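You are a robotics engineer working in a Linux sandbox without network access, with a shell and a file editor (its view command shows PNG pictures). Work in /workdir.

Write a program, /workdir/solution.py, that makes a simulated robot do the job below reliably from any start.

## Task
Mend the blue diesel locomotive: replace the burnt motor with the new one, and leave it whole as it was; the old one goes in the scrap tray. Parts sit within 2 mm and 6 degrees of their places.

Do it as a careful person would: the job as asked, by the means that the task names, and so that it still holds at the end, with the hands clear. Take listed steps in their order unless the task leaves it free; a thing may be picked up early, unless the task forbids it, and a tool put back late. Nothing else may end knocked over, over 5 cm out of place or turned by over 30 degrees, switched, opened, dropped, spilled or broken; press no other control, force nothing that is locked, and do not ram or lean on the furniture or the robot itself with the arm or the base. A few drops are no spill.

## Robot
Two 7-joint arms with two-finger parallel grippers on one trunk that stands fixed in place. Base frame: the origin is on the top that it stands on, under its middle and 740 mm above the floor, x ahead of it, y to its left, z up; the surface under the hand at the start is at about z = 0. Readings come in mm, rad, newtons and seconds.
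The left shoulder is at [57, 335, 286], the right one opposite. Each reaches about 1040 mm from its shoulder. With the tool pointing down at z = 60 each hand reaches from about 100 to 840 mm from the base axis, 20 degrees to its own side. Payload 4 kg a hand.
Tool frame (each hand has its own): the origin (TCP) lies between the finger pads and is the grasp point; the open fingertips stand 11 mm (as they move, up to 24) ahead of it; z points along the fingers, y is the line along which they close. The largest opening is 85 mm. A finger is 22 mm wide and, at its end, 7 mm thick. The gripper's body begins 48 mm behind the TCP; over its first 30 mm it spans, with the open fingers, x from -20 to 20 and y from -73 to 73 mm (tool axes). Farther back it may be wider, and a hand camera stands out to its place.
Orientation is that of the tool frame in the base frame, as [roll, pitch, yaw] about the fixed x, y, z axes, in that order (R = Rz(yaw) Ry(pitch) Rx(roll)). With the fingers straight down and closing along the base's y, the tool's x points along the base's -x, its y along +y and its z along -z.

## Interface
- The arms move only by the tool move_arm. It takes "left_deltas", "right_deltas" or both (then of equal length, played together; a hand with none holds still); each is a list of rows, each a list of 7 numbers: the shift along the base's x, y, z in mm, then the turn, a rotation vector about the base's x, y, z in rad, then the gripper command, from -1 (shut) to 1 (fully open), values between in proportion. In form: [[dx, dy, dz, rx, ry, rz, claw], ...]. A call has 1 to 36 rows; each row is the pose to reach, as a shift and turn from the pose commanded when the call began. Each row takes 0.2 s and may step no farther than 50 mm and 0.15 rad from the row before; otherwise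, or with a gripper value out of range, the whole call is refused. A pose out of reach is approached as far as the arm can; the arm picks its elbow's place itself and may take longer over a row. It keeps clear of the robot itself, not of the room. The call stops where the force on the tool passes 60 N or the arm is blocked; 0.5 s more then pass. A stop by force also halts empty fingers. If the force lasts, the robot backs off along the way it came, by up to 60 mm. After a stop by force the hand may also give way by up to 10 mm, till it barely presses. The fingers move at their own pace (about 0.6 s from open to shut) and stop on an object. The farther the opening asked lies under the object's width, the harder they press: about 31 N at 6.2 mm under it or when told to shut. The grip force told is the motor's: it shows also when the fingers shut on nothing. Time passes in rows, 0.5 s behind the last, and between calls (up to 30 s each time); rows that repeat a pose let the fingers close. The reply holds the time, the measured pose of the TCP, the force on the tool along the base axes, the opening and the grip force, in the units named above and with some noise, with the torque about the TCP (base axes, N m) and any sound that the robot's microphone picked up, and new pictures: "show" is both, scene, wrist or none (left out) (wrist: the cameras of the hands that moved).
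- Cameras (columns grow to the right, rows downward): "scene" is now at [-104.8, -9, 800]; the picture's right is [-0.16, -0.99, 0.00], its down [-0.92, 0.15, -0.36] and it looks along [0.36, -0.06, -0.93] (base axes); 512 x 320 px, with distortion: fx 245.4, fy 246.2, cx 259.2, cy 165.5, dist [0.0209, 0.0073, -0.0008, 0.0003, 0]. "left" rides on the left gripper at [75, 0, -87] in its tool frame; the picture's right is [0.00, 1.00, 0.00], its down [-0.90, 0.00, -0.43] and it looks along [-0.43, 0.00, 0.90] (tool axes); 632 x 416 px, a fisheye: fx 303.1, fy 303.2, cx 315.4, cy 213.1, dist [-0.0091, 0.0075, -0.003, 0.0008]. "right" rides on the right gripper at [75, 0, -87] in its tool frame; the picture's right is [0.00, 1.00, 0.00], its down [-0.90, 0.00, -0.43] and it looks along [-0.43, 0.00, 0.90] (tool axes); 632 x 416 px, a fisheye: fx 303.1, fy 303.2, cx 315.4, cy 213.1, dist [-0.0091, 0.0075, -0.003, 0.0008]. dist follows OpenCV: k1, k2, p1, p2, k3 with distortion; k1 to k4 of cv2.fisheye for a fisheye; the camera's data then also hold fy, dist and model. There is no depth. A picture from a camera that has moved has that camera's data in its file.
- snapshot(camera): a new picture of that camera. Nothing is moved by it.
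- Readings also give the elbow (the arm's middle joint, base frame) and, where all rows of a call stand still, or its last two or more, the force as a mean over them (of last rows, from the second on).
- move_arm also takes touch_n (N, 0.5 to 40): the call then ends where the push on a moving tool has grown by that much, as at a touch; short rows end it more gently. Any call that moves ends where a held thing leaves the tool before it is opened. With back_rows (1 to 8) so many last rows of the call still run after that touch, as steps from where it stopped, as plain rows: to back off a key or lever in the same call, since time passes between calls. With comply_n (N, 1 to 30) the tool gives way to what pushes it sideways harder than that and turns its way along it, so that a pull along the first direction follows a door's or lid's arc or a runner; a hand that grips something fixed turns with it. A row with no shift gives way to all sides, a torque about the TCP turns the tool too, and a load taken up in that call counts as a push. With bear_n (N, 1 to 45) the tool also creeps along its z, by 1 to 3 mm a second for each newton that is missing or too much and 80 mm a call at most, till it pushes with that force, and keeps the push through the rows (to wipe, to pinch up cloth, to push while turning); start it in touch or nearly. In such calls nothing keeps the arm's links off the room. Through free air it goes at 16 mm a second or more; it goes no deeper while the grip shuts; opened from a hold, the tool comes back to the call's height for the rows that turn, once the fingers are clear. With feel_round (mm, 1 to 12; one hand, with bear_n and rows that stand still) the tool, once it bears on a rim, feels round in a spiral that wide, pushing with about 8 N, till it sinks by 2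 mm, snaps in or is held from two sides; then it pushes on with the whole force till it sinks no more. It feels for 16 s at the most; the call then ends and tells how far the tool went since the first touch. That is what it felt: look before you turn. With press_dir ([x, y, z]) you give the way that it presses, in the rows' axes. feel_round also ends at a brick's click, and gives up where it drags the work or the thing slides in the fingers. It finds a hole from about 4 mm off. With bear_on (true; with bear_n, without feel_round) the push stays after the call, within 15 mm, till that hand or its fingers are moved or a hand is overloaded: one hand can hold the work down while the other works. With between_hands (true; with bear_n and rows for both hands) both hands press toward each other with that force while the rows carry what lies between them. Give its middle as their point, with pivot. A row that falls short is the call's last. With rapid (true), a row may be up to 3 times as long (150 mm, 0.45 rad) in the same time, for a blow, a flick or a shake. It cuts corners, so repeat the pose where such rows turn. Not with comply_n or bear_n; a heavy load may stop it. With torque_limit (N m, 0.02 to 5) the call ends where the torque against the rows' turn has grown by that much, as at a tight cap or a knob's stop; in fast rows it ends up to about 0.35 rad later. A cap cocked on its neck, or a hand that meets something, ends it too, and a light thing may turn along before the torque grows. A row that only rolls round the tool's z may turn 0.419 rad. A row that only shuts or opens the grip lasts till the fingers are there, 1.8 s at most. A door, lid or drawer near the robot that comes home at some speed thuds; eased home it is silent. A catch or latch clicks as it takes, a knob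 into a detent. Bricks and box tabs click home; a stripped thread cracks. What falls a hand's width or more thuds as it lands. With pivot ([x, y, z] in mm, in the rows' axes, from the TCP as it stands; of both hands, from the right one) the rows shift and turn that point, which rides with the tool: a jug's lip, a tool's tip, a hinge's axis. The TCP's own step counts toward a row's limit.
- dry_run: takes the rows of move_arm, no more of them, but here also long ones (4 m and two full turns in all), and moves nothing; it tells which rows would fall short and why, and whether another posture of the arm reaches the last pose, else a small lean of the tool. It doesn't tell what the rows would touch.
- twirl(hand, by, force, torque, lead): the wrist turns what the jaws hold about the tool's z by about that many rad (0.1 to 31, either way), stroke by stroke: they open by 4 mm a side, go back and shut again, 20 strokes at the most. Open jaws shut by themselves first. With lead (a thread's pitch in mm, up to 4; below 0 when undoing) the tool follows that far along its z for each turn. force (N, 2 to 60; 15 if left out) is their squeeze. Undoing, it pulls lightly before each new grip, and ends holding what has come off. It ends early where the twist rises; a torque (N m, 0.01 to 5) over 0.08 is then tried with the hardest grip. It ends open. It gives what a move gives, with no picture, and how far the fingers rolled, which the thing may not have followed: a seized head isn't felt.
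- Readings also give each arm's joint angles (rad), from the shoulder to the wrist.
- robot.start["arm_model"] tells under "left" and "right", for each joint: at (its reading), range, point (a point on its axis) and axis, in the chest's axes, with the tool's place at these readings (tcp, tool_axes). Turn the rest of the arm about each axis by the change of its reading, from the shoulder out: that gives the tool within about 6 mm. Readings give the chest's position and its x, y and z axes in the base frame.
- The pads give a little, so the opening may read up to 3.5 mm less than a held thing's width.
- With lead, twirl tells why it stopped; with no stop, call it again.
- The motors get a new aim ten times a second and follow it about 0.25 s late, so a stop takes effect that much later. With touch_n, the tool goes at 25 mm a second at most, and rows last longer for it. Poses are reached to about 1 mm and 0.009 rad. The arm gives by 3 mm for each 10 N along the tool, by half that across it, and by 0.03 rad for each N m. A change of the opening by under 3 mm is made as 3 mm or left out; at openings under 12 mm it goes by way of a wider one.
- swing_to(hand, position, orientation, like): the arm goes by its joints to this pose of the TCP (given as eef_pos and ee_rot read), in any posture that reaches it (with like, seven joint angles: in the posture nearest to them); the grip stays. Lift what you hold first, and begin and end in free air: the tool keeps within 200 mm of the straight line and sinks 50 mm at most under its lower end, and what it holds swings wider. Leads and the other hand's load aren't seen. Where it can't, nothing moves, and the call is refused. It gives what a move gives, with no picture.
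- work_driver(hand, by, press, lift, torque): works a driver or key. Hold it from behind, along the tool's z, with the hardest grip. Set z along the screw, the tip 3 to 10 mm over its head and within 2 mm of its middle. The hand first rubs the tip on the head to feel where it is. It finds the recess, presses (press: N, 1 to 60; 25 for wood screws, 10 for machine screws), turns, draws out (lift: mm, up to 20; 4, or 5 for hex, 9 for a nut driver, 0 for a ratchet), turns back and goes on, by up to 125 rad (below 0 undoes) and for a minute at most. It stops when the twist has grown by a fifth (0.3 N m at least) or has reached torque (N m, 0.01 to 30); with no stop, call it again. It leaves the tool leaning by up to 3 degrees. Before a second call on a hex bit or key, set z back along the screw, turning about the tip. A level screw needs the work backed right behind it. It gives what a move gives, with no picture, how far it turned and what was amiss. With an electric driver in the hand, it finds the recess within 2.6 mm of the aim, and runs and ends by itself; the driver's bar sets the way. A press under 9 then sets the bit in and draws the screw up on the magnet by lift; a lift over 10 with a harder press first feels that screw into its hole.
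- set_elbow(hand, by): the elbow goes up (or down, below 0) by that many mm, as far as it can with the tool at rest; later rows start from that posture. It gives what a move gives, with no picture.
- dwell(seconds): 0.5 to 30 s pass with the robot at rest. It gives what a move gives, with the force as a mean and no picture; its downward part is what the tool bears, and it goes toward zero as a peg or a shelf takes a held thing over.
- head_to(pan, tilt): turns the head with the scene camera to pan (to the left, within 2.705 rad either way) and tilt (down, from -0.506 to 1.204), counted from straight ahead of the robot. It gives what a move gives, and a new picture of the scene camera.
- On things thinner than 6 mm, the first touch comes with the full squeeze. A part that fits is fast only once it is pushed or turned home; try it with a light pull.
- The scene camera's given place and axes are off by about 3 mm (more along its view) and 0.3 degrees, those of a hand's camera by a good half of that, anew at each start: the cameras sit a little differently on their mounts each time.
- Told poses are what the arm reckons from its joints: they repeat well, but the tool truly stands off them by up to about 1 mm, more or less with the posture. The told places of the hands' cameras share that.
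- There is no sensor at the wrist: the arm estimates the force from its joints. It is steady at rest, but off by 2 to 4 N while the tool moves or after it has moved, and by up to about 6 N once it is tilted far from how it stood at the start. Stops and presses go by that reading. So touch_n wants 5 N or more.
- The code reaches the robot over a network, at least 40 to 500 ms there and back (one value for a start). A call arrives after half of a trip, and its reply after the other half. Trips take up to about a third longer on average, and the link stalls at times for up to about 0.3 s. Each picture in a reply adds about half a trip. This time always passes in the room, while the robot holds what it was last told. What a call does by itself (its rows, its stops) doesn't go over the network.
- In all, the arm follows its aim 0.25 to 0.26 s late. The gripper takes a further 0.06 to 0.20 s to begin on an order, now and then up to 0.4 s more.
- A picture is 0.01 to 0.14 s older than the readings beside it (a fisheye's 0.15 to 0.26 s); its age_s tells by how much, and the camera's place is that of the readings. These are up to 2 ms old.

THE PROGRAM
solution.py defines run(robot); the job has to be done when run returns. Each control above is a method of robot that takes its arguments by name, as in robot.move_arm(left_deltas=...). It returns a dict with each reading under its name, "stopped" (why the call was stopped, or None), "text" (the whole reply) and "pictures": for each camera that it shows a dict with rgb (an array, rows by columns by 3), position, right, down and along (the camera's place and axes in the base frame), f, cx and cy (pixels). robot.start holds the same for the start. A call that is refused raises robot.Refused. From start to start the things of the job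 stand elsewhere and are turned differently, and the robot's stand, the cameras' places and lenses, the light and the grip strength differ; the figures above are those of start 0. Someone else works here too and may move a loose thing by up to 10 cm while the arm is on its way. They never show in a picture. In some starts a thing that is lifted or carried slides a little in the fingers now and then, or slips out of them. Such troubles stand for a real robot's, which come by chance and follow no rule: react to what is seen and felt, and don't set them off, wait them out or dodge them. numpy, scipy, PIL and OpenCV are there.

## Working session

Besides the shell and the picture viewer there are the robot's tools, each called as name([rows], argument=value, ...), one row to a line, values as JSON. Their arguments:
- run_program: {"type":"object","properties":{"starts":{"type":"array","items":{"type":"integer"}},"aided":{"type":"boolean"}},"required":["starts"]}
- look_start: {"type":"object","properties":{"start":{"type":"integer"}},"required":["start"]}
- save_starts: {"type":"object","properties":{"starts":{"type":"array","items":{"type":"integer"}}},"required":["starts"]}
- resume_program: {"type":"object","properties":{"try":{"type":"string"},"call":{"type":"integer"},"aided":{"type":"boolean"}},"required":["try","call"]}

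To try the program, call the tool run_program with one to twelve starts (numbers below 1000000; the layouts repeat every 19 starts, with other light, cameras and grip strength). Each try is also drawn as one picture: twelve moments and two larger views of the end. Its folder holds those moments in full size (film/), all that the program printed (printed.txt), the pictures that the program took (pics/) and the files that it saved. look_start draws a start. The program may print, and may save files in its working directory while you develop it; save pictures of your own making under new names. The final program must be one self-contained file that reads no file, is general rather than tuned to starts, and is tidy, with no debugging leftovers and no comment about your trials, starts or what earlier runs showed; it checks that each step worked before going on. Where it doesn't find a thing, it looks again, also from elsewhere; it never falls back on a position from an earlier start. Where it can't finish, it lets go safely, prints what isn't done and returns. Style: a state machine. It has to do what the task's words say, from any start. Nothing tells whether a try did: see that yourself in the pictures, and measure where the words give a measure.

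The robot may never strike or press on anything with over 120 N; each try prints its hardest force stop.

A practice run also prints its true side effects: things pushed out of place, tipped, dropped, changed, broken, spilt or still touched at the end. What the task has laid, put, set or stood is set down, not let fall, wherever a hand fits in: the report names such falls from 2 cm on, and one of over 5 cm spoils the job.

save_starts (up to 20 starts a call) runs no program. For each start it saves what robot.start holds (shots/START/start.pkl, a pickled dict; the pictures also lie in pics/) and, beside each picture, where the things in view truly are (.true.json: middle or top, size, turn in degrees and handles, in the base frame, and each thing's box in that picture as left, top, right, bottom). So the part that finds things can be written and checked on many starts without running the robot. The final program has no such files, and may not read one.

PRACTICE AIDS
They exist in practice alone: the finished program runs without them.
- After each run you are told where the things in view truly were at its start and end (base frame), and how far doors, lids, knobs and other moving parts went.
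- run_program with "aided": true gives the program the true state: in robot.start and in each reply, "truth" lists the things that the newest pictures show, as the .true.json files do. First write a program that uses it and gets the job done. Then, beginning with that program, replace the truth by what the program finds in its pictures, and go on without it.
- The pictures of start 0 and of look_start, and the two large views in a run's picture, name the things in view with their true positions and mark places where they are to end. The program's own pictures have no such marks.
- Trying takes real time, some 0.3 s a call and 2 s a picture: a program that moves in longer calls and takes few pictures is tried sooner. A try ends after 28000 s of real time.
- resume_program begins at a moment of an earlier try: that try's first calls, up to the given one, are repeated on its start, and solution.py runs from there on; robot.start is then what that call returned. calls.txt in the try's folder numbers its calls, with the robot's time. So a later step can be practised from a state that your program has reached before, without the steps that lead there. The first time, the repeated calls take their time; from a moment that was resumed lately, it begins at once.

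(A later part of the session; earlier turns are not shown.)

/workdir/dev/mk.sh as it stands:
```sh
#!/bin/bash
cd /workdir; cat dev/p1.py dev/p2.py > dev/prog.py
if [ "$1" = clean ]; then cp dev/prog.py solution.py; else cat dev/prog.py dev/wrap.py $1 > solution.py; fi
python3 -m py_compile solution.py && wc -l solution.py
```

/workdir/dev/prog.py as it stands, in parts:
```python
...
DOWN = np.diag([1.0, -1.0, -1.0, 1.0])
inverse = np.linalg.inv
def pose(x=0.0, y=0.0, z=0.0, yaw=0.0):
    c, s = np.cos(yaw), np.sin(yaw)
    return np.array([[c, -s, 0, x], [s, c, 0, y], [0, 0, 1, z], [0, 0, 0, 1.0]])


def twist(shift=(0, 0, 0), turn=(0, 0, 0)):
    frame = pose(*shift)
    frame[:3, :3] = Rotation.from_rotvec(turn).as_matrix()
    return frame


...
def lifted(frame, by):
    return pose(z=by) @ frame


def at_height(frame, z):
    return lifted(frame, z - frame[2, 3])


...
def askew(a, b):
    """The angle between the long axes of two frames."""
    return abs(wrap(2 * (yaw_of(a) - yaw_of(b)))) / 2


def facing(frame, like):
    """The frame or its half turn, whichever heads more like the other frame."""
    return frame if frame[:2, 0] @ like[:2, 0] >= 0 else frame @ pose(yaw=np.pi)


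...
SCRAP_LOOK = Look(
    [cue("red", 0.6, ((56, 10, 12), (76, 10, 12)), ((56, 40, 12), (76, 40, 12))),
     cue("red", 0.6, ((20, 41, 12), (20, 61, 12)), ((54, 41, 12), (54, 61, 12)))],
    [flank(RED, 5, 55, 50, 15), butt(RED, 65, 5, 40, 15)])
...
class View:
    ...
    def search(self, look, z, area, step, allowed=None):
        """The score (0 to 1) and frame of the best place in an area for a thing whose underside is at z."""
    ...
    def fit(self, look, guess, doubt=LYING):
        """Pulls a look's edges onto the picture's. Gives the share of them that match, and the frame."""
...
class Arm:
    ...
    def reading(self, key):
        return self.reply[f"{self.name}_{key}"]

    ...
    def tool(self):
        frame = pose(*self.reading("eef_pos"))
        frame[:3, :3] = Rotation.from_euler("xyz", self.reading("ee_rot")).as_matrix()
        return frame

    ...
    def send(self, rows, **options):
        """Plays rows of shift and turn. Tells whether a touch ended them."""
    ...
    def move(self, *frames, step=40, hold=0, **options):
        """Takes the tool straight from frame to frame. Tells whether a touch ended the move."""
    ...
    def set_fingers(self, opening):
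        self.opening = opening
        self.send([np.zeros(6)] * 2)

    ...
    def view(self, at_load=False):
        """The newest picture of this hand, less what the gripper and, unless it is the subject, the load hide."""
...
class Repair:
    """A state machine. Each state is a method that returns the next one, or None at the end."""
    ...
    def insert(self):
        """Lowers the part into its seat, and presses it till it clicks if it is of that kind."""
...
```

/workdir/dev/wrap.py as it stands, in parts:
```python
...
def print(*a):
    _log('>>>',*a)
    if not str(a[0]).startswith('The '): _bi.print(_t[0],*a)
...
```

```bash
cd /workdir; cut -c1-220 runs/014_start15/log.txt | sed -n '20,90p'
```

```text
71.9 check pic11 r tcp[180.4  87.8 105. ] {'name': 'circuit board', 'centre': [181.0, 91.0, 5.0], 'size': [102.0, 24.0, 10.0], 'yaw': -114.0, 'tilt': 0, 'foot_top_z': [0.0, 10.0]} 
74.4 find pic12 r tcp[261.2  22.8 130. ] burnt motor:err[ 3.1 -0.1 -2.1 -0.6] 
79.1 grip pic13 r tcp[260.7  21.1  57.9] grasp[ 0.3  0.  31.3] pitch0.3 w20.1 g17.5 burnt motor:err[ 3.6  0.3 -2.4  0.5] 
82.3 lift pic14 r tcp[260.5  21.5  99. ] grasp[-0.1 -0.  31.6] pitch0.4 w20.1 g17.6 burnt motor:err[ 3.3  0.9 -2.6  0.1] 
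92.1 carry_aside pic16 r tcp[ 412.7 -127.5   79.6] grasp[-0.1 -0.  31.6] pitch0.4 w20.1 g17.2 burnt motor:err[ 4.4  0.7 -3.  -0.8] DETOUR
       96.8 off [-0.7 -0.3 -2.7 -0.1] F [-2.3, 0.5, 0.3] touch
99.5 set_down pic16 r tcp[ 413.1 -127.8   53.2]  DETOUR
104.3 carry_to_scrap pic17 r tcp[354.6 275.  130. ]  
>>> Setback: the scrap tray was not where it had been.
106.4 recover pic17 r tcp[354.6 275.  130. ]  
110.2 find pic18 r tcp[ 411.8 -127.5  129.6] burnt motor:err[ 4.2 -0.5 -5.  -0.5] 
114.7 grip pic19 r tcp[ 412.9 -127.7   28.2] grasp[ 0.1  0.  30.6] pitch0.1 w20.1 g16.9 burnt motor:err[ 4.5  0.2 -2.4 -0.1] 
117.9 lift pic20 r tcp[ 412.9 -127.5   60.7] grasp[ 0.7 -0.4 30.5] pitch0.2 w20.1 g17.7 burnt motor:err[ 3.8 -0.2 -1.8 -0.3] 
123.4 carry_to_scrap pic21 r tcp[339.  267.5  60.3] grasp[ 0.7 -0.4 30.5] pitch0.2 w20.1 g17.3 burnt motor:err[ 3.8  0.9 -2.2  0.2] 
       126.8 off [-0.1  0.2 -2.3  0.1] F [-3.1, -0.8, 2.8] touch
129.2 set_down pic21 r tcp[339.7 268.2  56.3]  
>>> The burnt motor is in the scrap tray.
131.9 check pic22 r tcp[339.  268.3 104.7] {'name': 'burnt motor', 'centre': [339.0, 273.0, 12.0], 'size': [71.0, 20.0, 16.0], 'yaw': -93.0, 'tilt': 0, 'foot_top_z': [4.0, 20.0]} 
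136.6 find pic23 r tcp[ 320.9 -289.2  130.2] new motor:err[ 2.2 -0.2 -1.8 -0.6] 
   MOVED 141.5 [ 314. -290.    8.] -84.0 -> spares tray [ 309. -290.    8.] -84.0 0
141.5 grip pic24 r tcp[ 314.2 -292.6   28.2] grasp[-0.3  0.  26.3] pitch0.1 w20.1 g18.2 new motor:err[ 2.9 -0.1 -2.1 -0.7] 
144.4 lift pic25 r tcp[ 313.9 -292.5   56. ] grasp[-0.  -0.2 25.3] pitch0.2 w20.1 g18.7 new motor:err[ 2.5 -0.5 -1.3 -0.6] 
148.9 carry_to_seat pic26 r tcp[252.5   1.1  93. ] grasp[-0.7  0.2 25.7] pitch0.2 w20.1 g17.7 new motor:err[ 2.7  0.4 -1.7 -0.6] chassis:err[ 1.9  0.7 -0.1  0.2] 
       150.1 off [-0.5 -0.8 38.4 -0.3] F [-2.1, -2.2, 0.6] 
       154.3 off [ 0.5 -0.   2.9  0.2] F [-2.5, 0.4, 2.1] touch
       155.1 off [0.5 0.  2.8 0.2] F [-4.7, -0.6, 6.7] 
       155.8 off [0.4 0.  2.8 0.2] F [-5.6, -2.3, 14.1] 
155.8 insert pic27 r tcp[261.1  23.6  57.7] grasp[-1.2  0.1 25.9] pitch0.3 w20.1 g17.9 new motor:err[ 3.3  1.1 -1.2 -0.6] 
>>> Setback: the new motor stands 2.8 mm above its seat.
157.6 recover pic28 r tcp[261.2  23.5  89. ] grasp[-1.   0.4 26.5] pitch0.4 w20.1 g18.1 new motor:err[ 3.3  0.7 -1.5  0.3] 
159.3 carry_to_seat pic29 r tcp[252.3   4.2  94.5] grasp[-0.9  0.2 26.2] pitch0.4 w20.1 g17.3 new motor:err[ 2.8  0.2 -1.7 -0.7] chassis:err[ 1.7  0.7 -0.1  0.3] 
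       160.5 off [ 0.4  0.5 38.7 -0. ] F [-3.0, 1.2, 1.8] 
       163.0 off [ 0.2  0.5 26.7  0. ] F [-4.1, 2.2, 0.8] 
       164.0 off [-0.3 -0.1 26.6  0.1] F [-4.0, 2.3, 0.5] 
       164.9 off [-0.3 -0.3 27.8  0.1] F [-4.2, 3.6, -0.4] 
       167.7 off [ 0.7  0.3  2.1 -0.4] F [-1.7, -0.3, 1.8] touch
167.7 insert pic30 r tcp[261.5  23.3  57.7] grasp[-1.3 -0.1 26.7] pitch0.4 w20.1 g18.5 new motor:err[ 3.8  0.5 -2.  -0.1] 
   MOVED 168.9 [262.  26.  41.] -114.0 -> new motor [261.  25.  37.] -112.0 0
170.1 leave_seated pic30 r tcp[261.2  23.8  81.8]  
>>> The new motor is in its place.
172.0 check pic31 r tcp[261.9  22.5 105.1] {'name': 'new motor', 'centre': [261.0, 25.0, 37.0], 'size': [71.0, 20.0, 16.0], 'yaw': -112.0, 'tilt': 0, 'foot_top_z': [29.0, 45.0]} 
174.6 find pic32 r tcp[179.8  88.2 129.4] circuit board:err[ 2.6  0.3 -2.4  0.3] 
180.2 grip pic33 r tcp[181.3  88.7  26.9] grasp[-0.4  0.  27.8] pitch0.1 w16.0 g38.1 circuit board:err[ 1.9  0.1 -0.9  0.3] 
183.0 lift pic34 r tcp[180.7  89.   57.7] grasp[-0.7  0.1 28. ] pitch-0.1 w16.0 g37.8 circuit board:err[ 2.6  0.8 -1.3 -0.1] 
185.5 carry_to_seat pic35 r tcp[252.5   3.3  96. ] grasp[-0.9  0.4 27.3] pitch0.1 w16.0 g37.6 circuit board:err[ 2.7  0.6 -0.3 -0.6] chassis:err[ 2.   0.9 -1.2  0.3] 
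       186.7 off [ 0.3  0.1 23.2  0. ] F [-2.7, -2.1, -0.6] 
       189.3 off [ 0.4 -0.3  9.5  0.1] F [-3.2, -0.2, 0.5] 
       190.8 off [0.3 0.1 1.7 0.1] F [-3.0, 0.5, 0.9] touch
190.8 insert pic36 r tcp[260.8  23.1  75.2] grasp[-0.5  0.2 27.7] pitch0.2 w16.0 g37.8 circuit board:err[ 2.3  1.  -0.5 -0.7] 
       191.6 off [-0.1  0.   1.5  0.1] F [-3.1, 0.3, 4.1] 
    192.4 move_arm ['heard: snap']
       192.4 off [ 0.  -0.   0.3  0.1] F [-3.6, -2.1, 10.1] 
       193.2 off [ 0.  -0.1  0.3  0.1] F [-2.5, 0.5, 1.1] 
193.2 press pic36 r tcp[260.8  23.4  73.8] grasp[-0.5  0.2 27.7] pitch0.2 w16.0 g37.6 circuit board:err[ 2.1  0.8 -0.9 -0.7] 
195.6 leave_seated pic36 r tcp[260.7  23.1  92. ]  
      weak fit CHASSIS_LOOK 0.62 pic37 [260.8  22.8  -1.2]
>>> The circuit board is in its place.
197.3 check pic37 r tcp[261.   23.5 104.6] {'name': 'circuit board', 'centre': [261.0, 25.0, 52.0], 'size': [102.0, 24.0, 10.0], 'yaw': -113.0, 'tilt': 0, 'foot_top_z': [47.0, 57.0]} 
200.0 find pic38 r tcp[364.6 -40.1 129.9] body:err[ 2.3 -0.3 -1.2 -0.6] 
207.3 grip pic39 r tcp[365.7 -39.2  31.1] grasp[-0.5  0.  32.1] pitch-0.1 w35.0 g37.8 body:err[ 2.7  0.6 -1.  -0.6] 
210.1 lift pic40 r tcp[365.5 -39.   61.8] grasp[-0.5  0.1 32.5] pitch-0.1 w35.0 g38.1 body:err[ 2.5  0.4 -1.7 -0.6] 
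212.2 carry_to_seat pic41 r tcp[298.  -17.3 100.7] grasp[-0.4  0.1 32.1] pitch-0.1 w35.0 g37.8 body:err[ 2.7  1.1 -0.4  0.3] chassis:err[ 2.6  0.6 -1.6  0.3] 
       213.7 off [-0.6 -0.4 41.7 -0.1] F [-2.6, 0.1, 0.0] 
       216.0 off [-0.1  0.  31.9 -0.1] F [-4.1, -1.2, 0.4] 
       219.2 off [-0.6  0.1  1.5 -0.1] F [-2.7, 2.6, -0.1] touch
219.2 insert pic42 r tcp[260.8  23.2  61.5] grasp[-0.2  0.2 32.6] pitch-0.2 w35.0 g37.1 body:err[ 2.   0.8 -1.1  0.2] 
       220.0 off [-0.7  0.1  1.4 -0.2] F [-3.6, 1.3, 4.2] 
       220.8 off [-0.7  0.1  1.3 -0.2] F [-4.4, -0.4, 11.1] 
       221.6 off [-0.8  0.2  1.2 -0.2] F [-5.0, -1.7, 15.9] 
    222.4 move_arm ['heard: snap']
       222.4 off [-0.6  0.6  0.2 -0.2] F [-6.2, -2.2, 20.6] 
```

```bash
cd /workdir; cat dev/show.py; grep -h camera runs/014_*/log.txt | tr -d '\n'; python3 dev/show.py /tmp/a.png 1.3 2 runs/014_start31/02_*.pkl runs/014_start15/02_*.pkl runs/014_start15/15_*.pkl runs/014_start18/15_*.pkl
```

```text
import sys,pickle,cv2,glob,os,numpy as np
# show.py out scale cols file[:x0,y0,x1,y1] ...
out,sc,cols=sys.argv[1],float(sys.argv[2]),int(sys.argv[3]); ims=[]
for f in sys.argv[4:]:
    f,_,c=f.partition(':'); f=sorted(glob.glob(f))[0]
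    im=pickle.load(open(f,'rb'))['rgb'][...,::-1] if f.endswith('pkl') else cv2.imread(f)
    if c:
        x0,y0,x1,y1=map(int,c.split(',')); im=im[y0:y1,x0:x1]
    ims.append(cv2.resize(np.ascontiguousarray(im),None,fx=sc,fy=sc,interpolation=cv2.INTER_CUBIC if sc>=1 else cv2.INTER_AREA))
H=max(i.shape[0] for i in ims);Wd=max(i.shape[1] for i in ims)
ims=[np.pad(i,((0,H-i.shape[0]),(0,Wd-i.shape[1]),(0,0))) for i in ims]
while len(ims)%cols: ims.append(np.zeros_like(ims[0]))
cv2.imwrite(out,np.vstack([np.hstack(ims[i:i+cols]) for i in range(0,len(ims),cols)]))
   camera right [0.  0.8 1.4]   camera right [ 0.  -1.7  4. ]   camera left [ 0.   2.6 -4. ]   camera right [ 0.  -3.2  1.8]   camera right [ 0.  -0.9  0.7]   camera right [0.  0.3 1.1]   camera right [0.  2.  1.4]   camera left [ 0.  -1.2 -2.3]   camera right [ 0.  -1.1  0.7]   camera right [ 0.  -0.1 -0.2]   camera left [ 0.   0.2 -0.5]   camera right [ 0.   0.5 -0.2]   camera right [ 0.  -0.9  3. ]   camera left [ 0.   0.5 -3. ]   camera right [0.  1.5 4. ]   camera right [ 0.   0.3 -0.2]   camera left [ 0.  -1.6  0.9]
```

View /tmp/a.png

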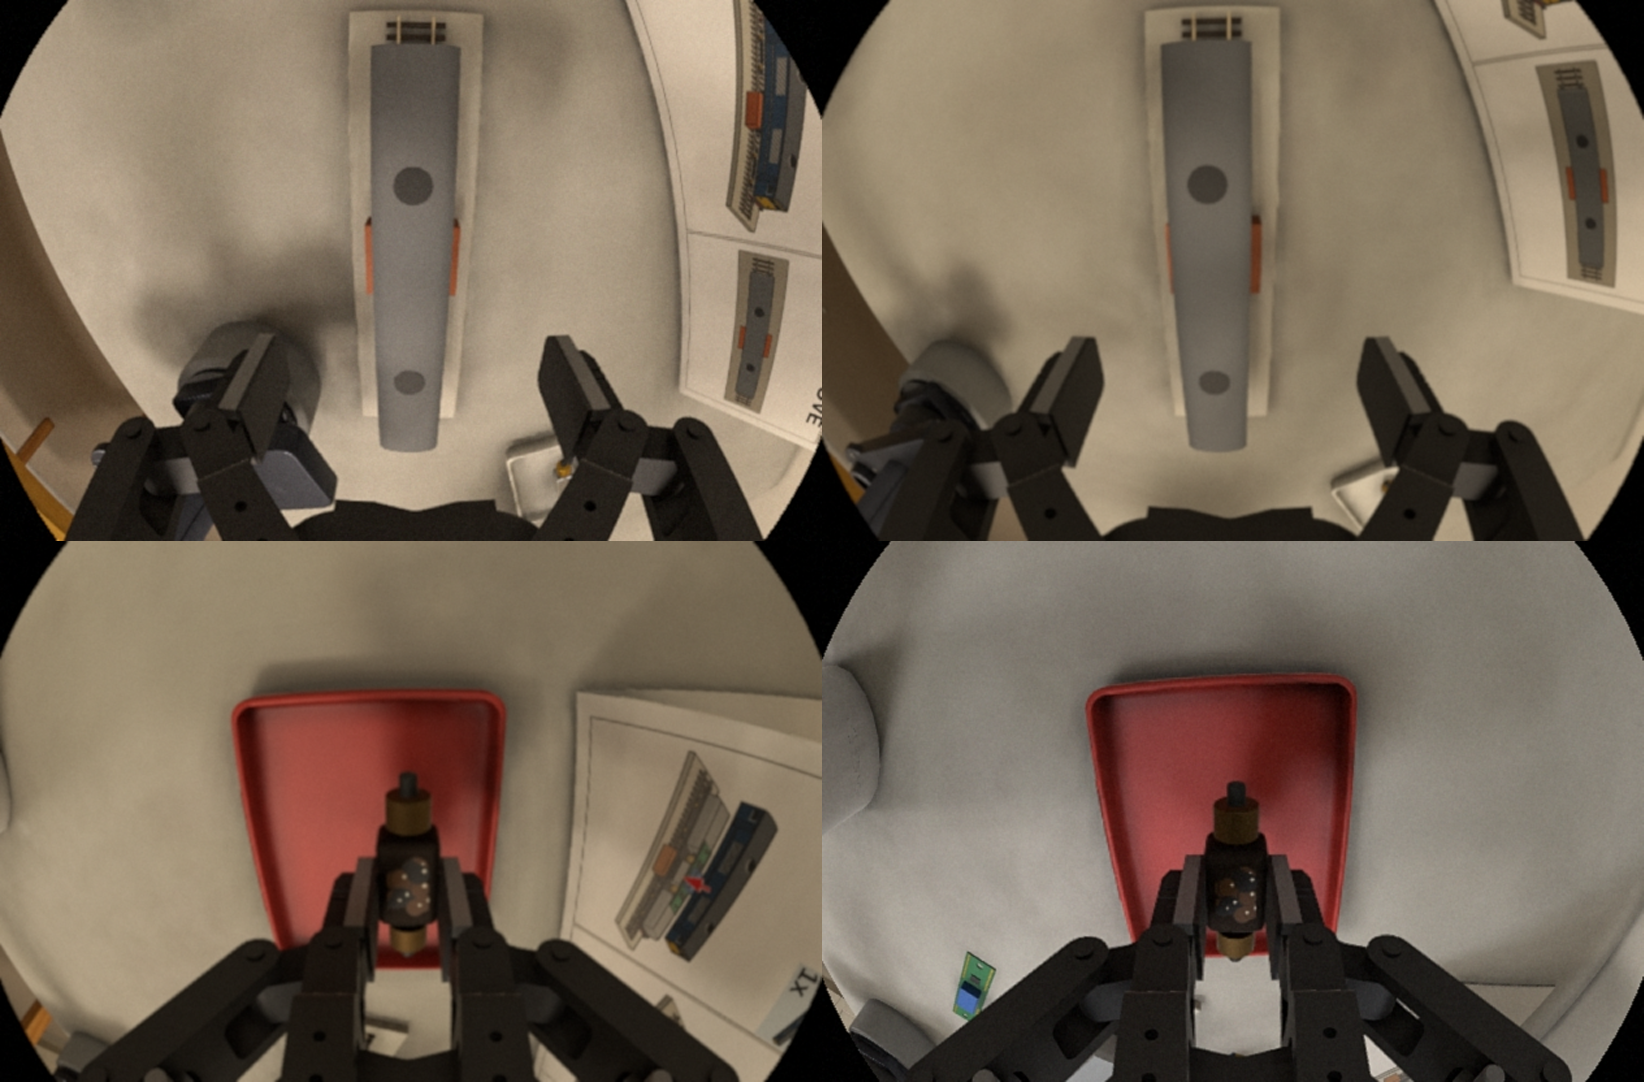

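```bash
cd /workdir; cat > dev/sl.py <<'E'
import sys,re,glob
for d in sorted(glob.glob(f'runs/{sys.argv[1]}_*')):
    out=[];g0=None
    for l in open(d+'/log.txt'):
        m=re.match(r'([\d.]+) (\w+) pic(\d+) (\w) tcp\[.*?\] grasp\[(.*?)\] pitch(\S+) w(\S+) g(\S+) ?(\w*)',l)
        if m:
            g=list(map(float,m[5].split()))+[float(m[6])]
            if m[2]!='grip' and g0 and (max(abs(a-b) for a,b in zip(g,g0))>1.8): out.append(f"{m[1]} {m[2]} {m[9]} {[round(a-b,1) for a,b in zip(g,g0)]}")
            g0=g
        elif 'left the tool' in l or 'MOVED' in l or 'thud' in l: out.append(l.strip()[:130])
    print(d,*out,sep='\n   ')
E
python3 dev/sl.py 014; cat > dev/t1.py <<'E'
import sys,glob,pickle; sys.path.insert(0,'dev')
from prog import *
np.set_printoptions(precision=1,suppress=True)
def mk(f,load=None,grasp=None):
    p=pickle.load(open(f,'rb')); r=dict(p['read'],pictures={p['cam']:p})
    class R: start=r
    a=Arm(R,p['cam']); a.camera_shift=np.zeros(3); a.load=load; a.grasp=grasp
    return p,a
if __name__=='__main__':
    J=Repair(type('R',(),{'start':None}))
    for f in sorted(glob.glob('runs/014_*/*carry_to_scrap*.pkl')):
        p,a=mk(f,J.burnt,inverse(pose(z=28)@DOWN))
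        if a.reading('width')>30: continue
        t=p['T']['scrap tray']; x,y=t['centre'][:2]
        if np.hypot(*(a.tool[:2,3]-(x,y)))>60: continue
        v=a.view(); s,F=v.search(SCRAP_LOOK,0,(x-150,x+150,y-150,y+150),2); m,G=v.fit(SCRAP_LOOK,F)
        print(f[9:],round(s,2),F[:2,3]-(x,y),round(m,2),G[:3,3]-(x,y,0),round(np.degrees(askew(G,pose(yaw=np.radians(t['yaw'])))),1))
E
python3 dev/t1.py
```

```text
runs/014_start15
   MOVED 141.5 [ 314. -290.    8.] -84.0 -> spares tray [ 309. -290.    8.] -84.0 0
   MOVED 168.9 [262.  26.  41.] -114.0 -> new motor [261.  25.  37.] -112.0 0
runs/014_start16
   MOVED 198.1 [158. -50.   5.] -77.0 -> circuit board [155. -50.   5.] -76.0 0
runs/014_start17
runs/014_start18
runs/014_start19
runs/014_start22
runs/014_start23
runs/014_start24
   129.5 lift burnt [0.1, 0.1, 7.5, -0.3]
   217.5 lift body [0.1, -0.2, 9.5, 0.2]
runs/014_start25
runs/014_start29
   164.9 carry_to_seat new [-1.3, -0.6, 6.5, -0.5]
runs/014_start31
   45.5 lift body [-0.1, 2.1, -0.3, 0.0]
   MOVED 144.6 [143.  64.  52.] -109.0 -> circuit board [205.  43.   5.] -90.0 0
runs/014_start32
   174.8 carry_to_seat new [-0.8, -0.2, 2.8, -0.4]
   MOVED 182.2 [186.  30.  41.] -48.0 -> new motor [186.  31.  37.] -47.0 0
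start15/15_carry_to_scrap_burnt.pkl 0.62 [8. 2.] 1.0 [ 0.7 -2.5  1.2] 0.8
start15/21_carry_to_scrap_burnt.pkl 0.7 [ 2. -6.] 1.0 [-0.1 -2.8  1.1] 0.2
start16/15_carry_to_scrap_burnt.pkl 0.7 [ 2. -8.] 1.0 [ 1.5 -1.5 -2.4] 0.2
start16/21_carry_to_scrap_burnt.pkl 0.66 [0. 4.] 0.99 [ 1.6 -1.5 -2.7] 0.2
start17/15_carry_to_scrap_burnt.pkl 0.66 [0. 4.] 0.98 [ 3.2 -0.5  2.4] 0.2
start18/15_carry_to_scrap_burnt.pkl 0.68 [ 2. -2.] 1.0 [0.8 0.4 1.4] 0.4
start18/21_carry_to_scrap_burnt.pkl 0.67 [ 0. -8.] 1.0 [1.1 0.5 1.3] 0.4
start18/27_carry_to_scrap_burnt.pkl 0.69 [ 0. -6.] 1.0 [ 0.9 -0.   0.6] 0.5
start18/33_carry_to_scrap_burnt.pkl 0.68 [ 6. -8.] 1.0 [0.6 0.2 1.3] 0.5
start19/15_carry_to_scrap_burnt.pkl 0.65 [4. 6.] 0.99 [-0.4  1.3  2.4] 0.6
start19/21_carry_to_scrap_burnt.pkl 0.7 [-4.  0.] 1.0 [-0.5  0.7  1.5] 0.7
start22/17_carry_to_scrap_burnt.pkl 0.69 [-2.  0.] 1.0 [-2.6  1.9  1.2] 0.0
start23/15_carry_to_scrap_burnt.pkl 0.66 [-2.  6.] 1.0 [1.5 2.3 1. ] 0.5
start23/21_carry_to_scrap_burnt.pkl 0.7 [-4.  6.] 1.0 [1.  3.  0.9] 0.5
start24/15_carry_to_scrap_burnt.pkl 0.66 [-4.  4.] 1.0 [0.6 0.2 0. ] 0.6
start24/21_carry_to_scrap_burnt.pkl 0.69 [-2. -2.] 1.0 [0.5 0.5 0.1] 0.5
start24/27_carry_to_scrap_burnt.pkl 0.69 [ 0. -6.] 1.0 [ 0.4  0.4 -0.3] 0.5
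start25/15_carry_to_scrap_burnt.pkl 0.71 [-6.  0.] 1.0 [-0.9  0.6 -0.1] 0.3
start25/21_carry_to_scrap_burnt.pkl 0.7 [0. 0.] 1.0 [-0.9  0.2  0.3] 0.5
start29/15_carry_to_scrap_burnt.pkl 0.66 [-4.  4.] 1.0 [0.3 0.7 2.8] 0.1
start29/21_carry_to_scrap_burnt.pkl 0.68 [ 2. -8.] 1.0 [-0.3  1.1  2.5] 0.3
start32/15_carry_to_scrap_burnt.pkl 0.69 [0. 2.] 0.99 [ 0.2 -2.4 -0.1] 0.2
start32/22_carry_to_scrap_burnt.pkl 0.69 [-2.  0.] 1.0 [ 0.1 -2.  -0.2] 0.2
```

```bash
cd /workdir; cat > dev/x2.py <<'E'

def run(robot):
    J=_J[0]=Repair(robot); a=J.arm=J.arms[0]; a.camera_shift=np.array([0,1,2.8]); P=_bi.print
    def tr(tag,n='new motor'):
        r=robot.move_arm(right_deltas=[[0,0,0,0,0,0,2*a.opening/85-1]],show='both'); a.reply=r
        for t in r['truth']:
            if 'size' in t: _T[t['name']]=t
        t=_T[n]; P(tag,t['centre'],t['yaw'],t['tilt'],t['foot_top_z'],'tcp',a.tool[:3,3],a.reading('force'),a.reading('width')); 
        _pk.dump(dict(r['pictures']['right'],read={k:v for k,v in r.items() if k!='pictures'},cam='right',T=dict(_T)),open(tag.replace(' ','_')+'.pkl','wb'))
        return facing(pose(*t['centre'][:2],0,np.radians(t['yaw'])),pose(yaw=np.pi/2))
    a.opening=17.5; tr('held')
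    a.move(at_height(a.tool,70),pose(300,-140,70,np.pi/2)@DOWN); a.move(at_height(a.tool,20),step=3,touch_n=6); a.set_fingers(34); a.move(at_height(a.tool,70)); M=tr('placed')
    for name,turn,dirn in (('along',0,1),('cross',-np.pi/2,-1)):
        a.opening=0; a.move(M@pose(0,0,60,turn)@DOWN,hold=2); a.move(at_height(a.tool,30),step=2,touch_n=6); P('touch',a.tool[2,3],a.reading('force'))
        a.send([(0,0,-1.5,0,0,0)]); P(a.reading('force'))
        d=M[:3,1]*30*dirn; a.send([np.r_[d*k/6,0,0,0] for k in range(1,7)]); P(a.reading('force')); a.move(at_height(a.tool,70)); M=tr('drag '+name)
    # sweep a flat motor
    a.opening=50; a.move(M@pose(0,0,60)@DOWN,hold=2); a.move(at_height(a.tool,13+20.5),step=8); a.move(a.tool@pose(y=35),step=4); a.move(at_height(a.tool,70)); M=tr('sweep flat')
    # roll and release
    def roll(M,w,h,ang):
        a.opening=w+14; a.move(M@pose(0,0,60)@DOWN,hold=2); a.move(at_height(a.tool,h/2+24.5),step=6); a.set_fingers(w-2.5); P('w',a.reading('width'))
        G=inverse(a.tool)@M@pose(z=h/2); a.move(at_height(a.tool,70),step=10)
        S=pose(300,-140,40,np.pi/2)@twist(turn=(ang,0,0)); a.move(S@inverse(G),hold=1); a.move(at_height(S,5)@inverse(G),step=3,touch_n=6); P('centre z',(a.tool@G)[2,3]); tr('rolled')
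        a.move(lifted(a.tool,1.5)); a.move(a.tool@pose(y=0)); a.opening=w+4; a.send([np.zeros(6)]*2); a.move(a.tool@pose(z=-30),step=6); a.move(pose(300,-140,90,np.pi/2)@DOWN); return tr('after roll')
    if _T['new motor']['foot_top_z'][1]<18: M=roll(M,20,16,1.0)
    a.move(M@pose(0,0,130)@DOWN,hold=2); tr('side far'); a.opening=38; a.move(M@pose(0,0,60)@DOWN,hold=2); tr('side near')
    for z in (17,):
        a.opening=50; a.move(M@pose(0,0,60)@DOWN,hold=2); a.move(at_height(a.tool,z+20.5),step=8); a.move(a.tool@pose(y=35),step=4); a.move(at_height(a.tool,70)); M=tr('sweep side')
    a.move(at_height(a.tool,100))
E
dev/mk.sh dev/x2.py
```

```text
1146 solution.py
```

resume_program(try="012_start1", call=52, aided=true)

```text
start 1: the program ran to its end; ended at 172 s after 46 calls; force stops 0; side effects: none; picture: runs/015_start1/film.png
truly, at the start (base frame, mm): service stand middle [210.0, 1.0, 12.0], turned -35.0 degrees; new motor middle [322.0, -270.0, 12.0], turned -84.0 degrees; diesel chassis middle [210.0, 1.0, 33.0], turned -35.0 degrees; locomotive body middle [210.0, 1.0, 47.0], turned -35.0 degrees; diesel scrap top [325.0, 299.0, 4.0], turned -87.0 degrees; locomotive leaflet middle [548.0, 27.0, 133.0], turned -91.0 degrees; spares tray middle [322.0, -270.0, 8.0], turned -84.0 degrees; scrap tray middle [325.0, 299.0, 8.0], turned -87.0 degrees
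truly, at the end (base frame, mm): service stand middle [210.0, 2.0, 12.0], turned -35.0 degrees; new motor middle [298.0, -140.0, 8.0], turned -90.0 degrees; diesel chassis middle [210.0, 2.0, 33.0], turned -35.0 degrees; circuit board middle [167.0, -89.0, 5.0], turned -35.0 degrees; locomotive body middle [295.0, 94.0, 18.0], turned -35.0 degrees; burnt motor middle [328.0, 300.0, 12.0], turned -85.0 degrees; diesel scrap top [325.0, 299.0, 4.0], turned -87.0 degrees; spares tray middle [322.0, -270.0, 8.0], turned -84.0 degrees; green t-shirt middle [315.0, 644.0, 34.0], its own corners (two of the hem, then the upper outer ends) [[293.0, 614.0, 1.0], [303.0, 672.0, 1.0], [283.0, 739.0, 1.0], [359.0, 594.0, 1.0]], the middle of its top edge [320.0, 679.0, 60.0], 18% lying open; red t-shirt middle [74.0, 666.0, 34.0], its own corners (two of the hem, then the upper outer ends) [[96.0, 696.0, 1.0], [87.0, 638.0, 1.0], [106.0, 571.0, 1.0], [31.0, 716.0, 1.0]], the middle of its top edge [70.0, 631.0, 60.0], 17% lying open; locomotive leaflet middle [604.0, 21.0, 133.0], turned -79.0 degrees; scrap tray middle [325.0, 299.0, 8.0], turned -87.0 degrees
held [322.0, -270.0, 39.0] -84.0 0 [31.0, 47.0] tcp [ 321.9 -267.2   59.2] [-0.7, -0.2, -1.0] 20.0
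placed [300.0, -142.0, 8.0] -90.0 0 [0.0, 16.0] tcp [ 299.1 -140.5   69.6] [-0.6, 0.9, -0.7] 34.4
touch 39.4 [-0.8, -1.2, 0.3]
[-1.4, -1.5, 2.6]
[2.9, -0.9, 6.0]
drag along [273.0, -142.0, 8.0] -90.0 0 [0.0, 16.0] tcp [ 270.5 -141.3   68.7] [0.3, -1.5, -1.1] 0.0
touch 39.5 [-2.0, 0.5, 0.1]
[-1.9, 0.2, 2.3]
[-2.4, 0.9, 4.0]
drag cross [291.0, -142.0, 8.0] -90.0 0 [0.0, 16.0] tcp [ 303.2 -142.    68.6] [-1.4, 0.9, -0.7] 0.0
sweep flat [311.0, -143.0, 8.0] -90.0 0 [0.0, 16.0] tcp [ 326.2 -142.5   70.3] [-0.1, 1.5, -0.4] 49.6
w 20.0
centre z 13.545586572492844
rolled [300.0, -140.0, 14.0] -90.0 57 [1.0, 27.0] tcp [ 320.6 -140.3   27.1] [0.7, -1.2, 3.1] 20.0
after roll [298.0, -140.0, 8.0] -90.0 0 [0.0, 16.0] tcp [ 300.8 -140.7   89.7] [0.3, 1.5, -0.6] 24.4
side far [298.0, -140.0, 8.0] -90.0 0 [0.0, 16.0] tcp [ 297.3 -140.1  129.5] [-0.2, 0.7, -1.2] 24.4
side near [298.0, -140.0, 8.0] -90.0 0 [0.0, 16.0] tcp [ 298.2 -139.7   60.5] [-1.0, 0.2, -0.7] 38.4
sweep side [298.0, -140.0, 8.0] -90.0 0 [0.0, 16.0] tcp [ 333.2 -140.7   70.6] [-0.6, 1.0, -1.2] 50.4
```

```bash
cd /workdir; tail -22 runs/012_start2/log.txt | cut -c1-200; tail -25 runs/012_start2/calls.txt | cut -c1-100; python3 - <<'E'
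import pickle
for n in ('24_find','26_find','30_find'):
    p=pickle.load(open(f'/workdir/runs/012_start2/{n}_burnt.pkl','rb')); print(n,p['read']['t'],p['T']['burnt motor'],p['T']['locomotive body'])
E
python3 dev/show.py /tmp/a.png 1.3 2 runs/012_start2/19_*.pkl runs/012_start2/25_*.pkl
```

```text
138.6 recover pic25 r tcp[288.2  27.  105.9]  
      weak fit BURNT_LOOK 0.4 pic26 [346.1 -34.3  30. ]
      weak fit BURNT_LOOK 0.37 pic26 [344.4 -14.   44.7]
139.8 find pic26 r tcp[287.2  26.8 129.5] burnt motor:err[ 0.5 -1.3  2.4 -0.5] TILT90 
      weak fit BURNT_LOOK 0.72 pic27 [287.3  27.5   1.4]
145.8 grip pic27 r tcp[286.6  27.6  27.5]  
>>> Setback: the fingers closed to 17.2 mm, which is not the width of the burnt motor.
148.4 recover pic27 r tcp[287.1  27.4 105.4]  
      weak fit BURNT_LOOK 0.39 pic28 [345.8 -35.6  30.6]
      weak fit BURNT_LOOK 0.43 pic28 [343.4 -14.1  44.4]
149.6 find pic28 r tcp[286.9  28.2 130.2] burnt motor:err[ 1.1 -1.6  0.7 -0.3] TILT90 
154.6 grip pic29 r tcp[286.   26.7  27.6]  
>>> Setback: the fingers closed to 17.6 mm, which is not the width of the burnt motor.
157.2 recover pic29 r tcp[285.7  26.6 105.8]  
      weak fit BURNT_LOOK 0.68 pic30 [284.8  32.9  12.8]
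      weak fit BURNT_LOOK 0.46 pic30 [347.4 -33.8  29.7]
      weak fit BURNT_LOOK 0.62 pic30 [340.5 -18.1  46. ]
159.0 find pic30 r tcp[286.1  26.2 129.7] burnt motor:err[ 1.2 -1.8  1.6 -0.8] TILT90 
166.2 grip pic31 r tcp[285.9  26.6  27.8]  
>>> Setback: the fingers closed to 17.2 mm, which is not the width of the burnt motor.
>>> Not done: burnt motor in the scrap tray; new motor in its place; circuit board in its place; body in its place.
172.5 give_up pic31  
75 134.5 s move_arm
76 135.9 s move_arm
77 137.1 s move_arm
78 138.6 s move_arm
79 139.8 s move_arm
80 141.8 s move_arm
81 142.9 s move_arm
82 144.6 s move_arm
83 145.8 s move_arm
84 147.0 s move_arm
85 148.4 s move_arm
86 149.6 s move_arm
87 151.7 s move_arm
88 153.4 s move_arm
89 154.6 s move_arm
90 155.8 s move_arm
91 157.2 s move_arm
92 159.0 s move_arm
93 161.1 s move_arm
94 162.2 s move_arm
95 163.2 s move_arm
96 164.8 s move_arm
97 166.2 s move_arm
98 170.2 s move_arm
99 172.5 s swing_to
24_find 129.6 {'name': 'burnt motor', 'centre': [288.0, 29.0, 10.0], 'size': [71.0, 20.0, 16.0], 'yaw': -83.0, 'tilt': 90, 'foot_top_z': [0.0, 20.0]} {'name': 'locomotive body', 'centre': [241.0, 1.0, 18.0], 'size': [214.0, 35.0, 36.0], 'yaw': -76.0, 'tilt': 90, 'foot_top_z': [0.0, 35.0]}
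26_find 139.8 {'name': 'burnt motor', 'centre': [288.0, 29.0, 10.0], 'size': [71.0, 20.0, 16.0], 'yaw': -83.0, 'tilt': 90, 'foot_top_z': [0.0, 20.0]} {'name': 'locomotive body', 'centre': [241.0, 1.0, 18.0], 'size': [214.0, 35.0, 36.0], 'yaw': -76.0, 'tilt': 90, 'foot_top_z': [0.0, 35.0]}
30_find 159.0 {'name': 'burnt motor', 'centre': [287.0, 29.0, 10.0], 'size': [71.0, 20.0, 16.0], 'yaw': -83.0, 'tilt': 90, 'foot_top_z': [0.0, 20.0]} {'name': 'locomotive body', 'centre': [240.0, 0.0, 18.0], 'size': [214.0, 35.0, 36.0], 'yaw': -76.0, 'tilt': 90, 'foot_top_z': [0.0, 35.0]}
```

View /tmp/a.png

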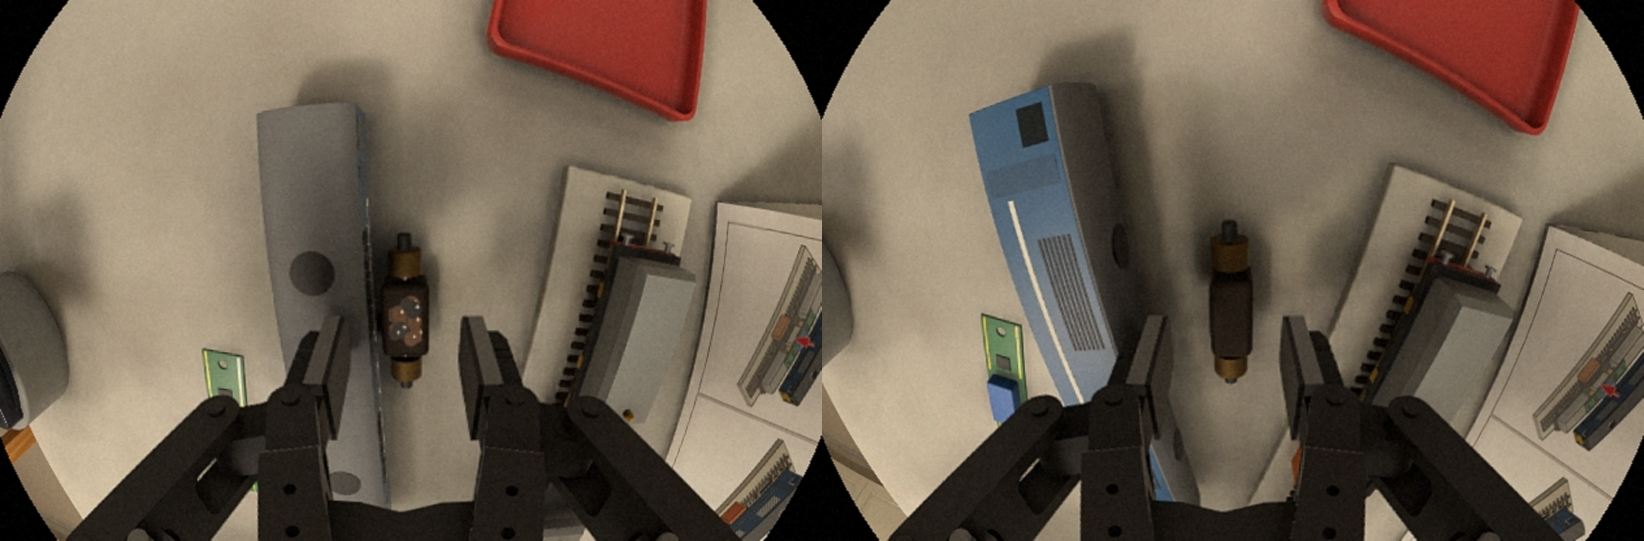

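```bash
cd /workdir; cat > dev/x3.py <<'E'

def run(robot):
    J=_J[0]=Repair(robot); a=J.arm=J.arms[0]; a.camera_shift=np.array([0,1.3,-1.1]); P=_bi.print
    def tr(tag,n='burnt motor'):
        r=robot.move_arm(right_deltas=[[0,0,0,0,0,0,2*a.opening/85-1]],show='both'); a.reply=r
        for t in r['truth']:
            if 'size' in t: _T[t['name']]=t
        t=_T[n]; P(tag,t['centre'],t['yaw'],t['tilt'],t['foot_top_z'],'tcp',a.tool[:3,3],a.reading('force'),a.reading('width')); 
        _pk.dump(dict(r['pictures']['right'],read={k:v for k,v in r.items() if k!='pictures'},cam='right',T=dict(_T)),open(tag.replace(' ','_')+'.pkl','wb'))
        return facing(pose(*t['centre'][:2],0,np.radians(t['yaw'])),pose(yaw=np.pi/2))
    M=tr('start'); B=tr('b','locomotive body')
    a.move(B@pose(0,0,130)@DOWN,hold=2); tr('body side far','locomotive body'); a.opening=53; a.move(B@pose(0,0,80)@DOWN,hold=2); tr('body side near','locomotive body')
    # body: local +y is away from the motor
    a.opening=0; a.move(B@pose(-75,-30,85)@DOWN,hold=2); a.move(at_height(a.tool,23.3+30),step=5,touch_n=6)
    a.move(B@pose(-75,-30,85)@DOWN,B@pose(0,-30,85)@DOWN); a.move(at_height(a.tool,23.3+30),step=5,touch_n=6); P(a.tool[2,3])
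    a.move(B@pose(0,10,23.3+30)@DOWN,step=4); a.move(at_height(a.tool,100)); B=tr('sweep body','locomotive body')
    M=tr('m')
    a.opening=0; a.move(M@pose(0,20,70)@DOWN,hold=2); a.move(at_height(a.tool,23.3+17),step=5,touch_n=6); a.move(M@pose(0,-3,23.3+17)@DOWN,step=3); a.move(at_height(a.tool,90)); M=tr('sweep motor')
    if _T['burnt motor']['tilt']==90:
        a.move(M@pose(0,-12,70)@DOWN,hold=2); a.move(at_height(a.tool,30),step=2,touch_n=6); z=a.tool[2,3]; P(z)
        a.move(*[M@pose(0,-12-20*np.sin(t),z-0.7-20*(1-np.cos(t))+3*np.sin(t))@DOWN for t in np.linspace(0,0.9,7)]); P(a.reading('force')); a.move(at_height(a.tool,90)); M=tr('roll motor')
    B=tr('b','locomotive body')
    if _T['locomotive body']['tilt']==90:
        a.move(B@pose(0,21,90)@DOWN,hold=2); a.move(at_height(a.tool,40),step=2,touch_n=6); z=a.tool[2,3]; P(z)
        a.move(*[B@pose(0,21+35*np.sin(t),z-0.7-35*(1-np.cos(t))+4*np.sin(t))@DOWN for t in np.linspace(0,1.0,10)]); P(a.reading('force')); a.move(at_height(a.tool,100)); tr('roll body','locomotive body')
E
dev/mk.sh dev/x3.py
```

```text
1142 solution.py
```

resume_program(try="012_start2", call=92, aided=true)

```text
start 2: the program ran to its end; ended at 207 s after 30 calls; force stops 0; side effects: diesel burnt was dropped, not set down; picture: runs/016_start2/film.png
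truly, at the start (base frame, mm): service stand middle [358.0, -46.0, 12.0], turned -98.0 degrees; new motor middle [316.0, -337.0, 12.0], turned -78.0 degrees; diesel chassis middle [358.0, -46.0, 33.0], turned -98.0 degrees; locomotive body middle [358.0, -46.0, 47.0], turned -98.0 degrees; diesel scrap top [367.0, 191.0, 4.0], turned -103.0 degrees; locomotive leaflet middle [542.0, -120.0, 133.0], turned -86.0 degrees; spares tray middle [316.0, -337.0, 8.0], turned -78.0 degrees; scrap tray middle [367.0, 191.0, 8.0], turned -103.0 degrees
truly, at the end (base frame, mm): service stand middle [358.0, -46.0, 12.0], turned -98.0 degrees; new motor middle [316.0, -337.0, 12.0], turned -78.0 degrees; diesel chassis middle [358.0, -46.0, 33.0], turned -98.0 degrees; circuit board middle [170.0, -47.0, 5.0], turned -93.0 degrees; locomotive body middle [237.0, 0.0, 18.0], turned -76.0 degrees; burnt motor middle [305.0, 31.0, 10.0], turned -83.0 degrees; diesel scrap top [367.0, 191.0, 4.0], turned -103.0 degrees; green t-shirt middle [315.0, 594.0, 34.0], its own corners (two of the hem, then the upper outer ends) [[293.0, 564.0, 1.0], [303.0, 622.0, 1.0], [283.0, 689.0, 1.0], [359.0, 544.0, 1.0]], the middle of its top edge [320.0, 629.0, 60.0], 18% lying open; red t-shirt middle [74.0, 616.0, 34.0], its own corners (two of the hem, then the upper outer ends) [[96.0, 646.0, 1.0], [87.0, 588.0, 1.0], [106.0, 521.0, 1.0], [31.0, 666.0, 1.0]], the middle of its top edge [70.0, 581.0, 60.0], 17% lying open; scrap tray middle [367.0, 191.0, 8.0], turned -103.0 degrees; spares tray middle [316.0, -337.0, 8.0], turned -78.0 degrees; locomotive leaflet middle [542.0, -120.0, 133.0], turned -86.0 degrees
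start [287.0, 29.0, 10.0] -83.0 90 [0.0, 20.0] tcp [286.   26.3 130. ] [-0.4, 0.7, -1.7] 84.8
b [240.0, 0.0, 18.0] -76.0 90 [0.0, 35.0] tcp [286.1  26.3 130. ] [-0.3, 0.6, -1.6] 84.8
body side far [240.0, 0.0, 18.0] -76.0 90 [0.0, 35.0] tcp [239.9   0.2 129.7] [0.7, 1.5, -0.7] 84.8
body side near [240.0, 0.0, 18.0] -76.0 90 [0.0, 35.0] tcp [239.6  -0.5  80.2] [0.0, 1.6, -2.7] 52.8
52.9
sweep body [209.0, -7.0, 18.0] -76.0 90 [0.0, 35.0] tcp [229.2  -2.7 100. ] [1.0, 1.2, -1.6] 0.0
m [287.0, 29.0, 10.0] -83.0 90 [0.0, 20.0] tcp [229.2  -2.7 100. ] [1.0, 1.1, -1.5] 0.0
sweep motor [304.0, 30.0, 10.0] -83.0 90 [0.0, 20.0] tcp [290.1  29.2  89.4] [1.2, 1.6, -1.5] 0.0
43.6
[0.5, 2.4, -1.9]
roll motor [305.0, 31.0, 10.0] -83.0 90 [0.0, 20.0] tcp [331.3  33.3  89.9] [-0.8, 0.9, -1.1] 0.0
b [209.0, -7.0, 18.0] -76.0 90 [0.0, 35.0] tcp [331.3  33.3  90. ] [-0.8, 0.9, -1.1] 0.0
58.4
[0.4, 0.0, -2.0]
roll body [238.0, 0.0, 18.0] -76.0 178 [0.0, 37.0] tcp [160.3 -19.1 100.3] [-0.1, 0.4, -1.7] 0.0
```

```bash
cd /workdir; cat > dev/x3.py <<'E'

def run(robot):
    J=_J[0]=Repair(robot); a=J.arm=J.arms[0]; a.camera_shift=np.array([0,1.3,-1.1]); P=_bi.print
    def tr(tag,n='burnt motor'):
        r=robot.move_arm(right_deltas=[[0,0,0,0,0,0,2*a.opening/85-1]],show='both'); a.reply=r
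        for t in r['truth']:
            if 'size' in t: _T[t['name']]=t
        t=_T[n]; P(tag,t['centre'],t['yaw'],t['tilt'],t['foot_top_z'],'tcp',a.tool[:3,3],a.reading('force')); 
        return facing(pose(*t['centre'][:2],0,np.radians(t['yaw'])),pose(yaw=np.pi/2))
    M=tr('start')
    a.opening=0; a.move(M@pose(0,10,70)@DOWN,hold=2); a.move(at_height(a.tool,30),step=2,touch_n=6); a.move(lifted(a.tool,-1.5)); tr('pressed')
    d=M[:3,1]*4
    for k in range(5):
        a.send([np.r_[d/2,0,0,0],np.r_[d,0,0,0]],bear_n=4); tr(f'k{k}')
        if _T['burnt motor']['tilt'] in(0,180): break
    a.move(at_height(a.tool,90)); tr('end')
    n='locomotive body'; B=tr('b',n)
    a.move(B@pose(0,16,90)@DOWN,hold=2); a.move(at_height(a.tool,40),step=2,touch_n=6); a.move(lifted(a.tool,-1)); tr('pressed',n)
    d=B[:3,1]*5
    for k in range(6):
        a.send([np.r_[d/2,0,0,0],np.r_[d,0,0,0]],bear_n=3); tr(f'k{k}',n)
        if _T[n]['tilt'] in(0,180): break
    a.move(at_height(a.tool,100)); tr('end',n)
E
dev/mk.sh dev/x3.py
```

```text
1140 solution.py
```

resume_program(try="012_start2", call=92, aided=true)

```text
start 2: the program ran to its end; ended at 200 s after 34 calls; force stops 0; side effects: diesel burnt was dropped, not set down; picture: runs/017_start2/film.png
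truly, at the start (base frame, mm): service stand middle [358.0, -46.0, 12.0], turned -98.0 degrees; new motor middle [316.0, -337.0, 12.0], turned -78.0 degrees; diesel chassis middle [358.0, -46.0, 33.0], turned -98.0 degrees; locomotive body middle [358.0, -46.0, 47.0], turned -98.0 degrees; diesel scrap top [367.0, 191.0, 4.0], turned -103.0 degrees; locomotive leaflet middle [542.0, -120.0, 133.0], turned -86.0 degrees; spares tray middle [316.0, -337.0, 8.0], turned -78.0 degrees; scrap tray middle [367.0, 191.0, 8.0], turned -103.0 degrees
truly, at the end (base frame, mm): service stand middle [358.0, -46.0, 12.0], turned -98.0 degrees; new motor middle [316.0, -337.0, 12.0], turned -78.0 degrees; diesel chassis middle [358.0, -46.0, 33.0], turned -98.0 degrees; circuit board middle [173.0, -46.0, 5.0], turned -97.0 degrees; locomotive body middle [263.0, 6.0, 18.0], turned -75.0 degrees; burnt motor middle [288.0, 30.0, 8.0], turned -76.0 degrees; diesel scrap top [367.0, 191.0, 4.0], turned -103.0 degrees; green t-shirt middle [315.0, 594.0, 34.0], its own corners (two of the hem, then the upper outer ends) [[293.0, 564.0, 1.0], [303.0, 622.0, 1.0], [283.0, 689.0, 1.0], [359.0, 544.0, 1.0]], the middle of its top edge [320.0, 629.0, 60.0], 18% lying open; red t-shirt middle [74.0, 616.0, 34.0], its own corners (two of the hem, then the upper outer ends) [[96.0, 646.0, 1.0], [87.0, 588.0, 1.0], [106.0, 521.0, 1.0], [31.0, 666.0, 1.0]], the middle of its top edge [70.0, 581.0, 60.0], 17% lying open; scrap tray middle [367.0, 191.0, 8.0], turned -103.0 degrees; locomotive leaflet middle [542.0, -120.0, 133.0], turned -86.0 degrees; spares tray middle [316.0, -337.0, 8.0], turned -78.0 degrees
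start [287.0, 29.0, 10.0] -83.0 90 [0.0, 20.0] tcp [286.   26.3 130. ] [-0.4, 0.6, -1.7]
pressed [287.0, 29.0, 10.0] -83.0 90 [0.0, 20.0] tcp [277.4  27.5  43.7] [-0.2, 1.4, 0.2]
k0 [285.0, 29.0, 11.0] -83.0 102 [0.0, 23.0] tcp [273.4  27.1  43.6] [1.6, -0.1, 5.5]
k1 [282.0, 28.0, 12.0] -83.0 115 [0.0, 25.0] tcp [269.1  26.8  42.9] [0.4, -1.4, 1.2]
k2 [280.0, 28.0, 13.0] -83.0 134 [0.0, 25.0] tcp [265.4  25.9  40. ] [-1.3, -0.1, -1.1]
k3 [286.0, 29.0, 8.0] -83.0 180 [0.0, 16.0] tcp [261.4  26.1  36.3] [-0.4, 0.4, -1.0]
end [286.0, 29.0, 8.0] -83.0 180 [0.0, 16.0] tcp [260.8  26.   90. ] [0.6, 1.3, -1.4]
b [236.0, -1.0, 18.0] -75.0 90 [0.0, 35.0] tcp [260.8  26.   90. ] [0.6, 1.2, -1.4]
pressed [236.0, -1.0, 18.0] -75.0 90 [0.0, 35.0] tcp [220.7  -5.5  58.7] [0.5, 0.3, 2.7]
k0 [233.0, -1.0, 20.0] -75.0 82 [0.0, 39.0] tcp [215.9  -6.5  58.7] [0.3, 0.3, 1.3]
k1 [231.0, -2.0, 22.0] -75.0 75 [0.0, 43.0] tcp [211.2  -7.6  58.8] [0.4, 0.8, 2.2]
k2 [228.0, -3.0, 23.0] -75.0 66 [0.0, 47.0] tcp [206.1  -9.3  57.9] [-0.7, 1.5, 1.3]
k3 [224.0, -4.0, 24.0] -75.0 58 [0.0, 49.0] tcp [201.4 -10.9  56.5] [0.5, 2.0, -0.7]
k4 [263.0, 6.0, 18.0] -75.0 179 [0.0, 36.0] tcp [197. -12.  54.] [1.7, 1.2, -0.6]
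k5 [263.0, 6.0, 18.0] -75.0 179 [0.0, 36.0] tcp [192.  -13.   51.3] [1.0, 1.1, -1.1]
end [263.0, 6.0, 18.0] -75.0 179 [0.0, 36.0] tcp [191.1 -13.5  99.4] [-0.1, -0.4, -1.4]
```

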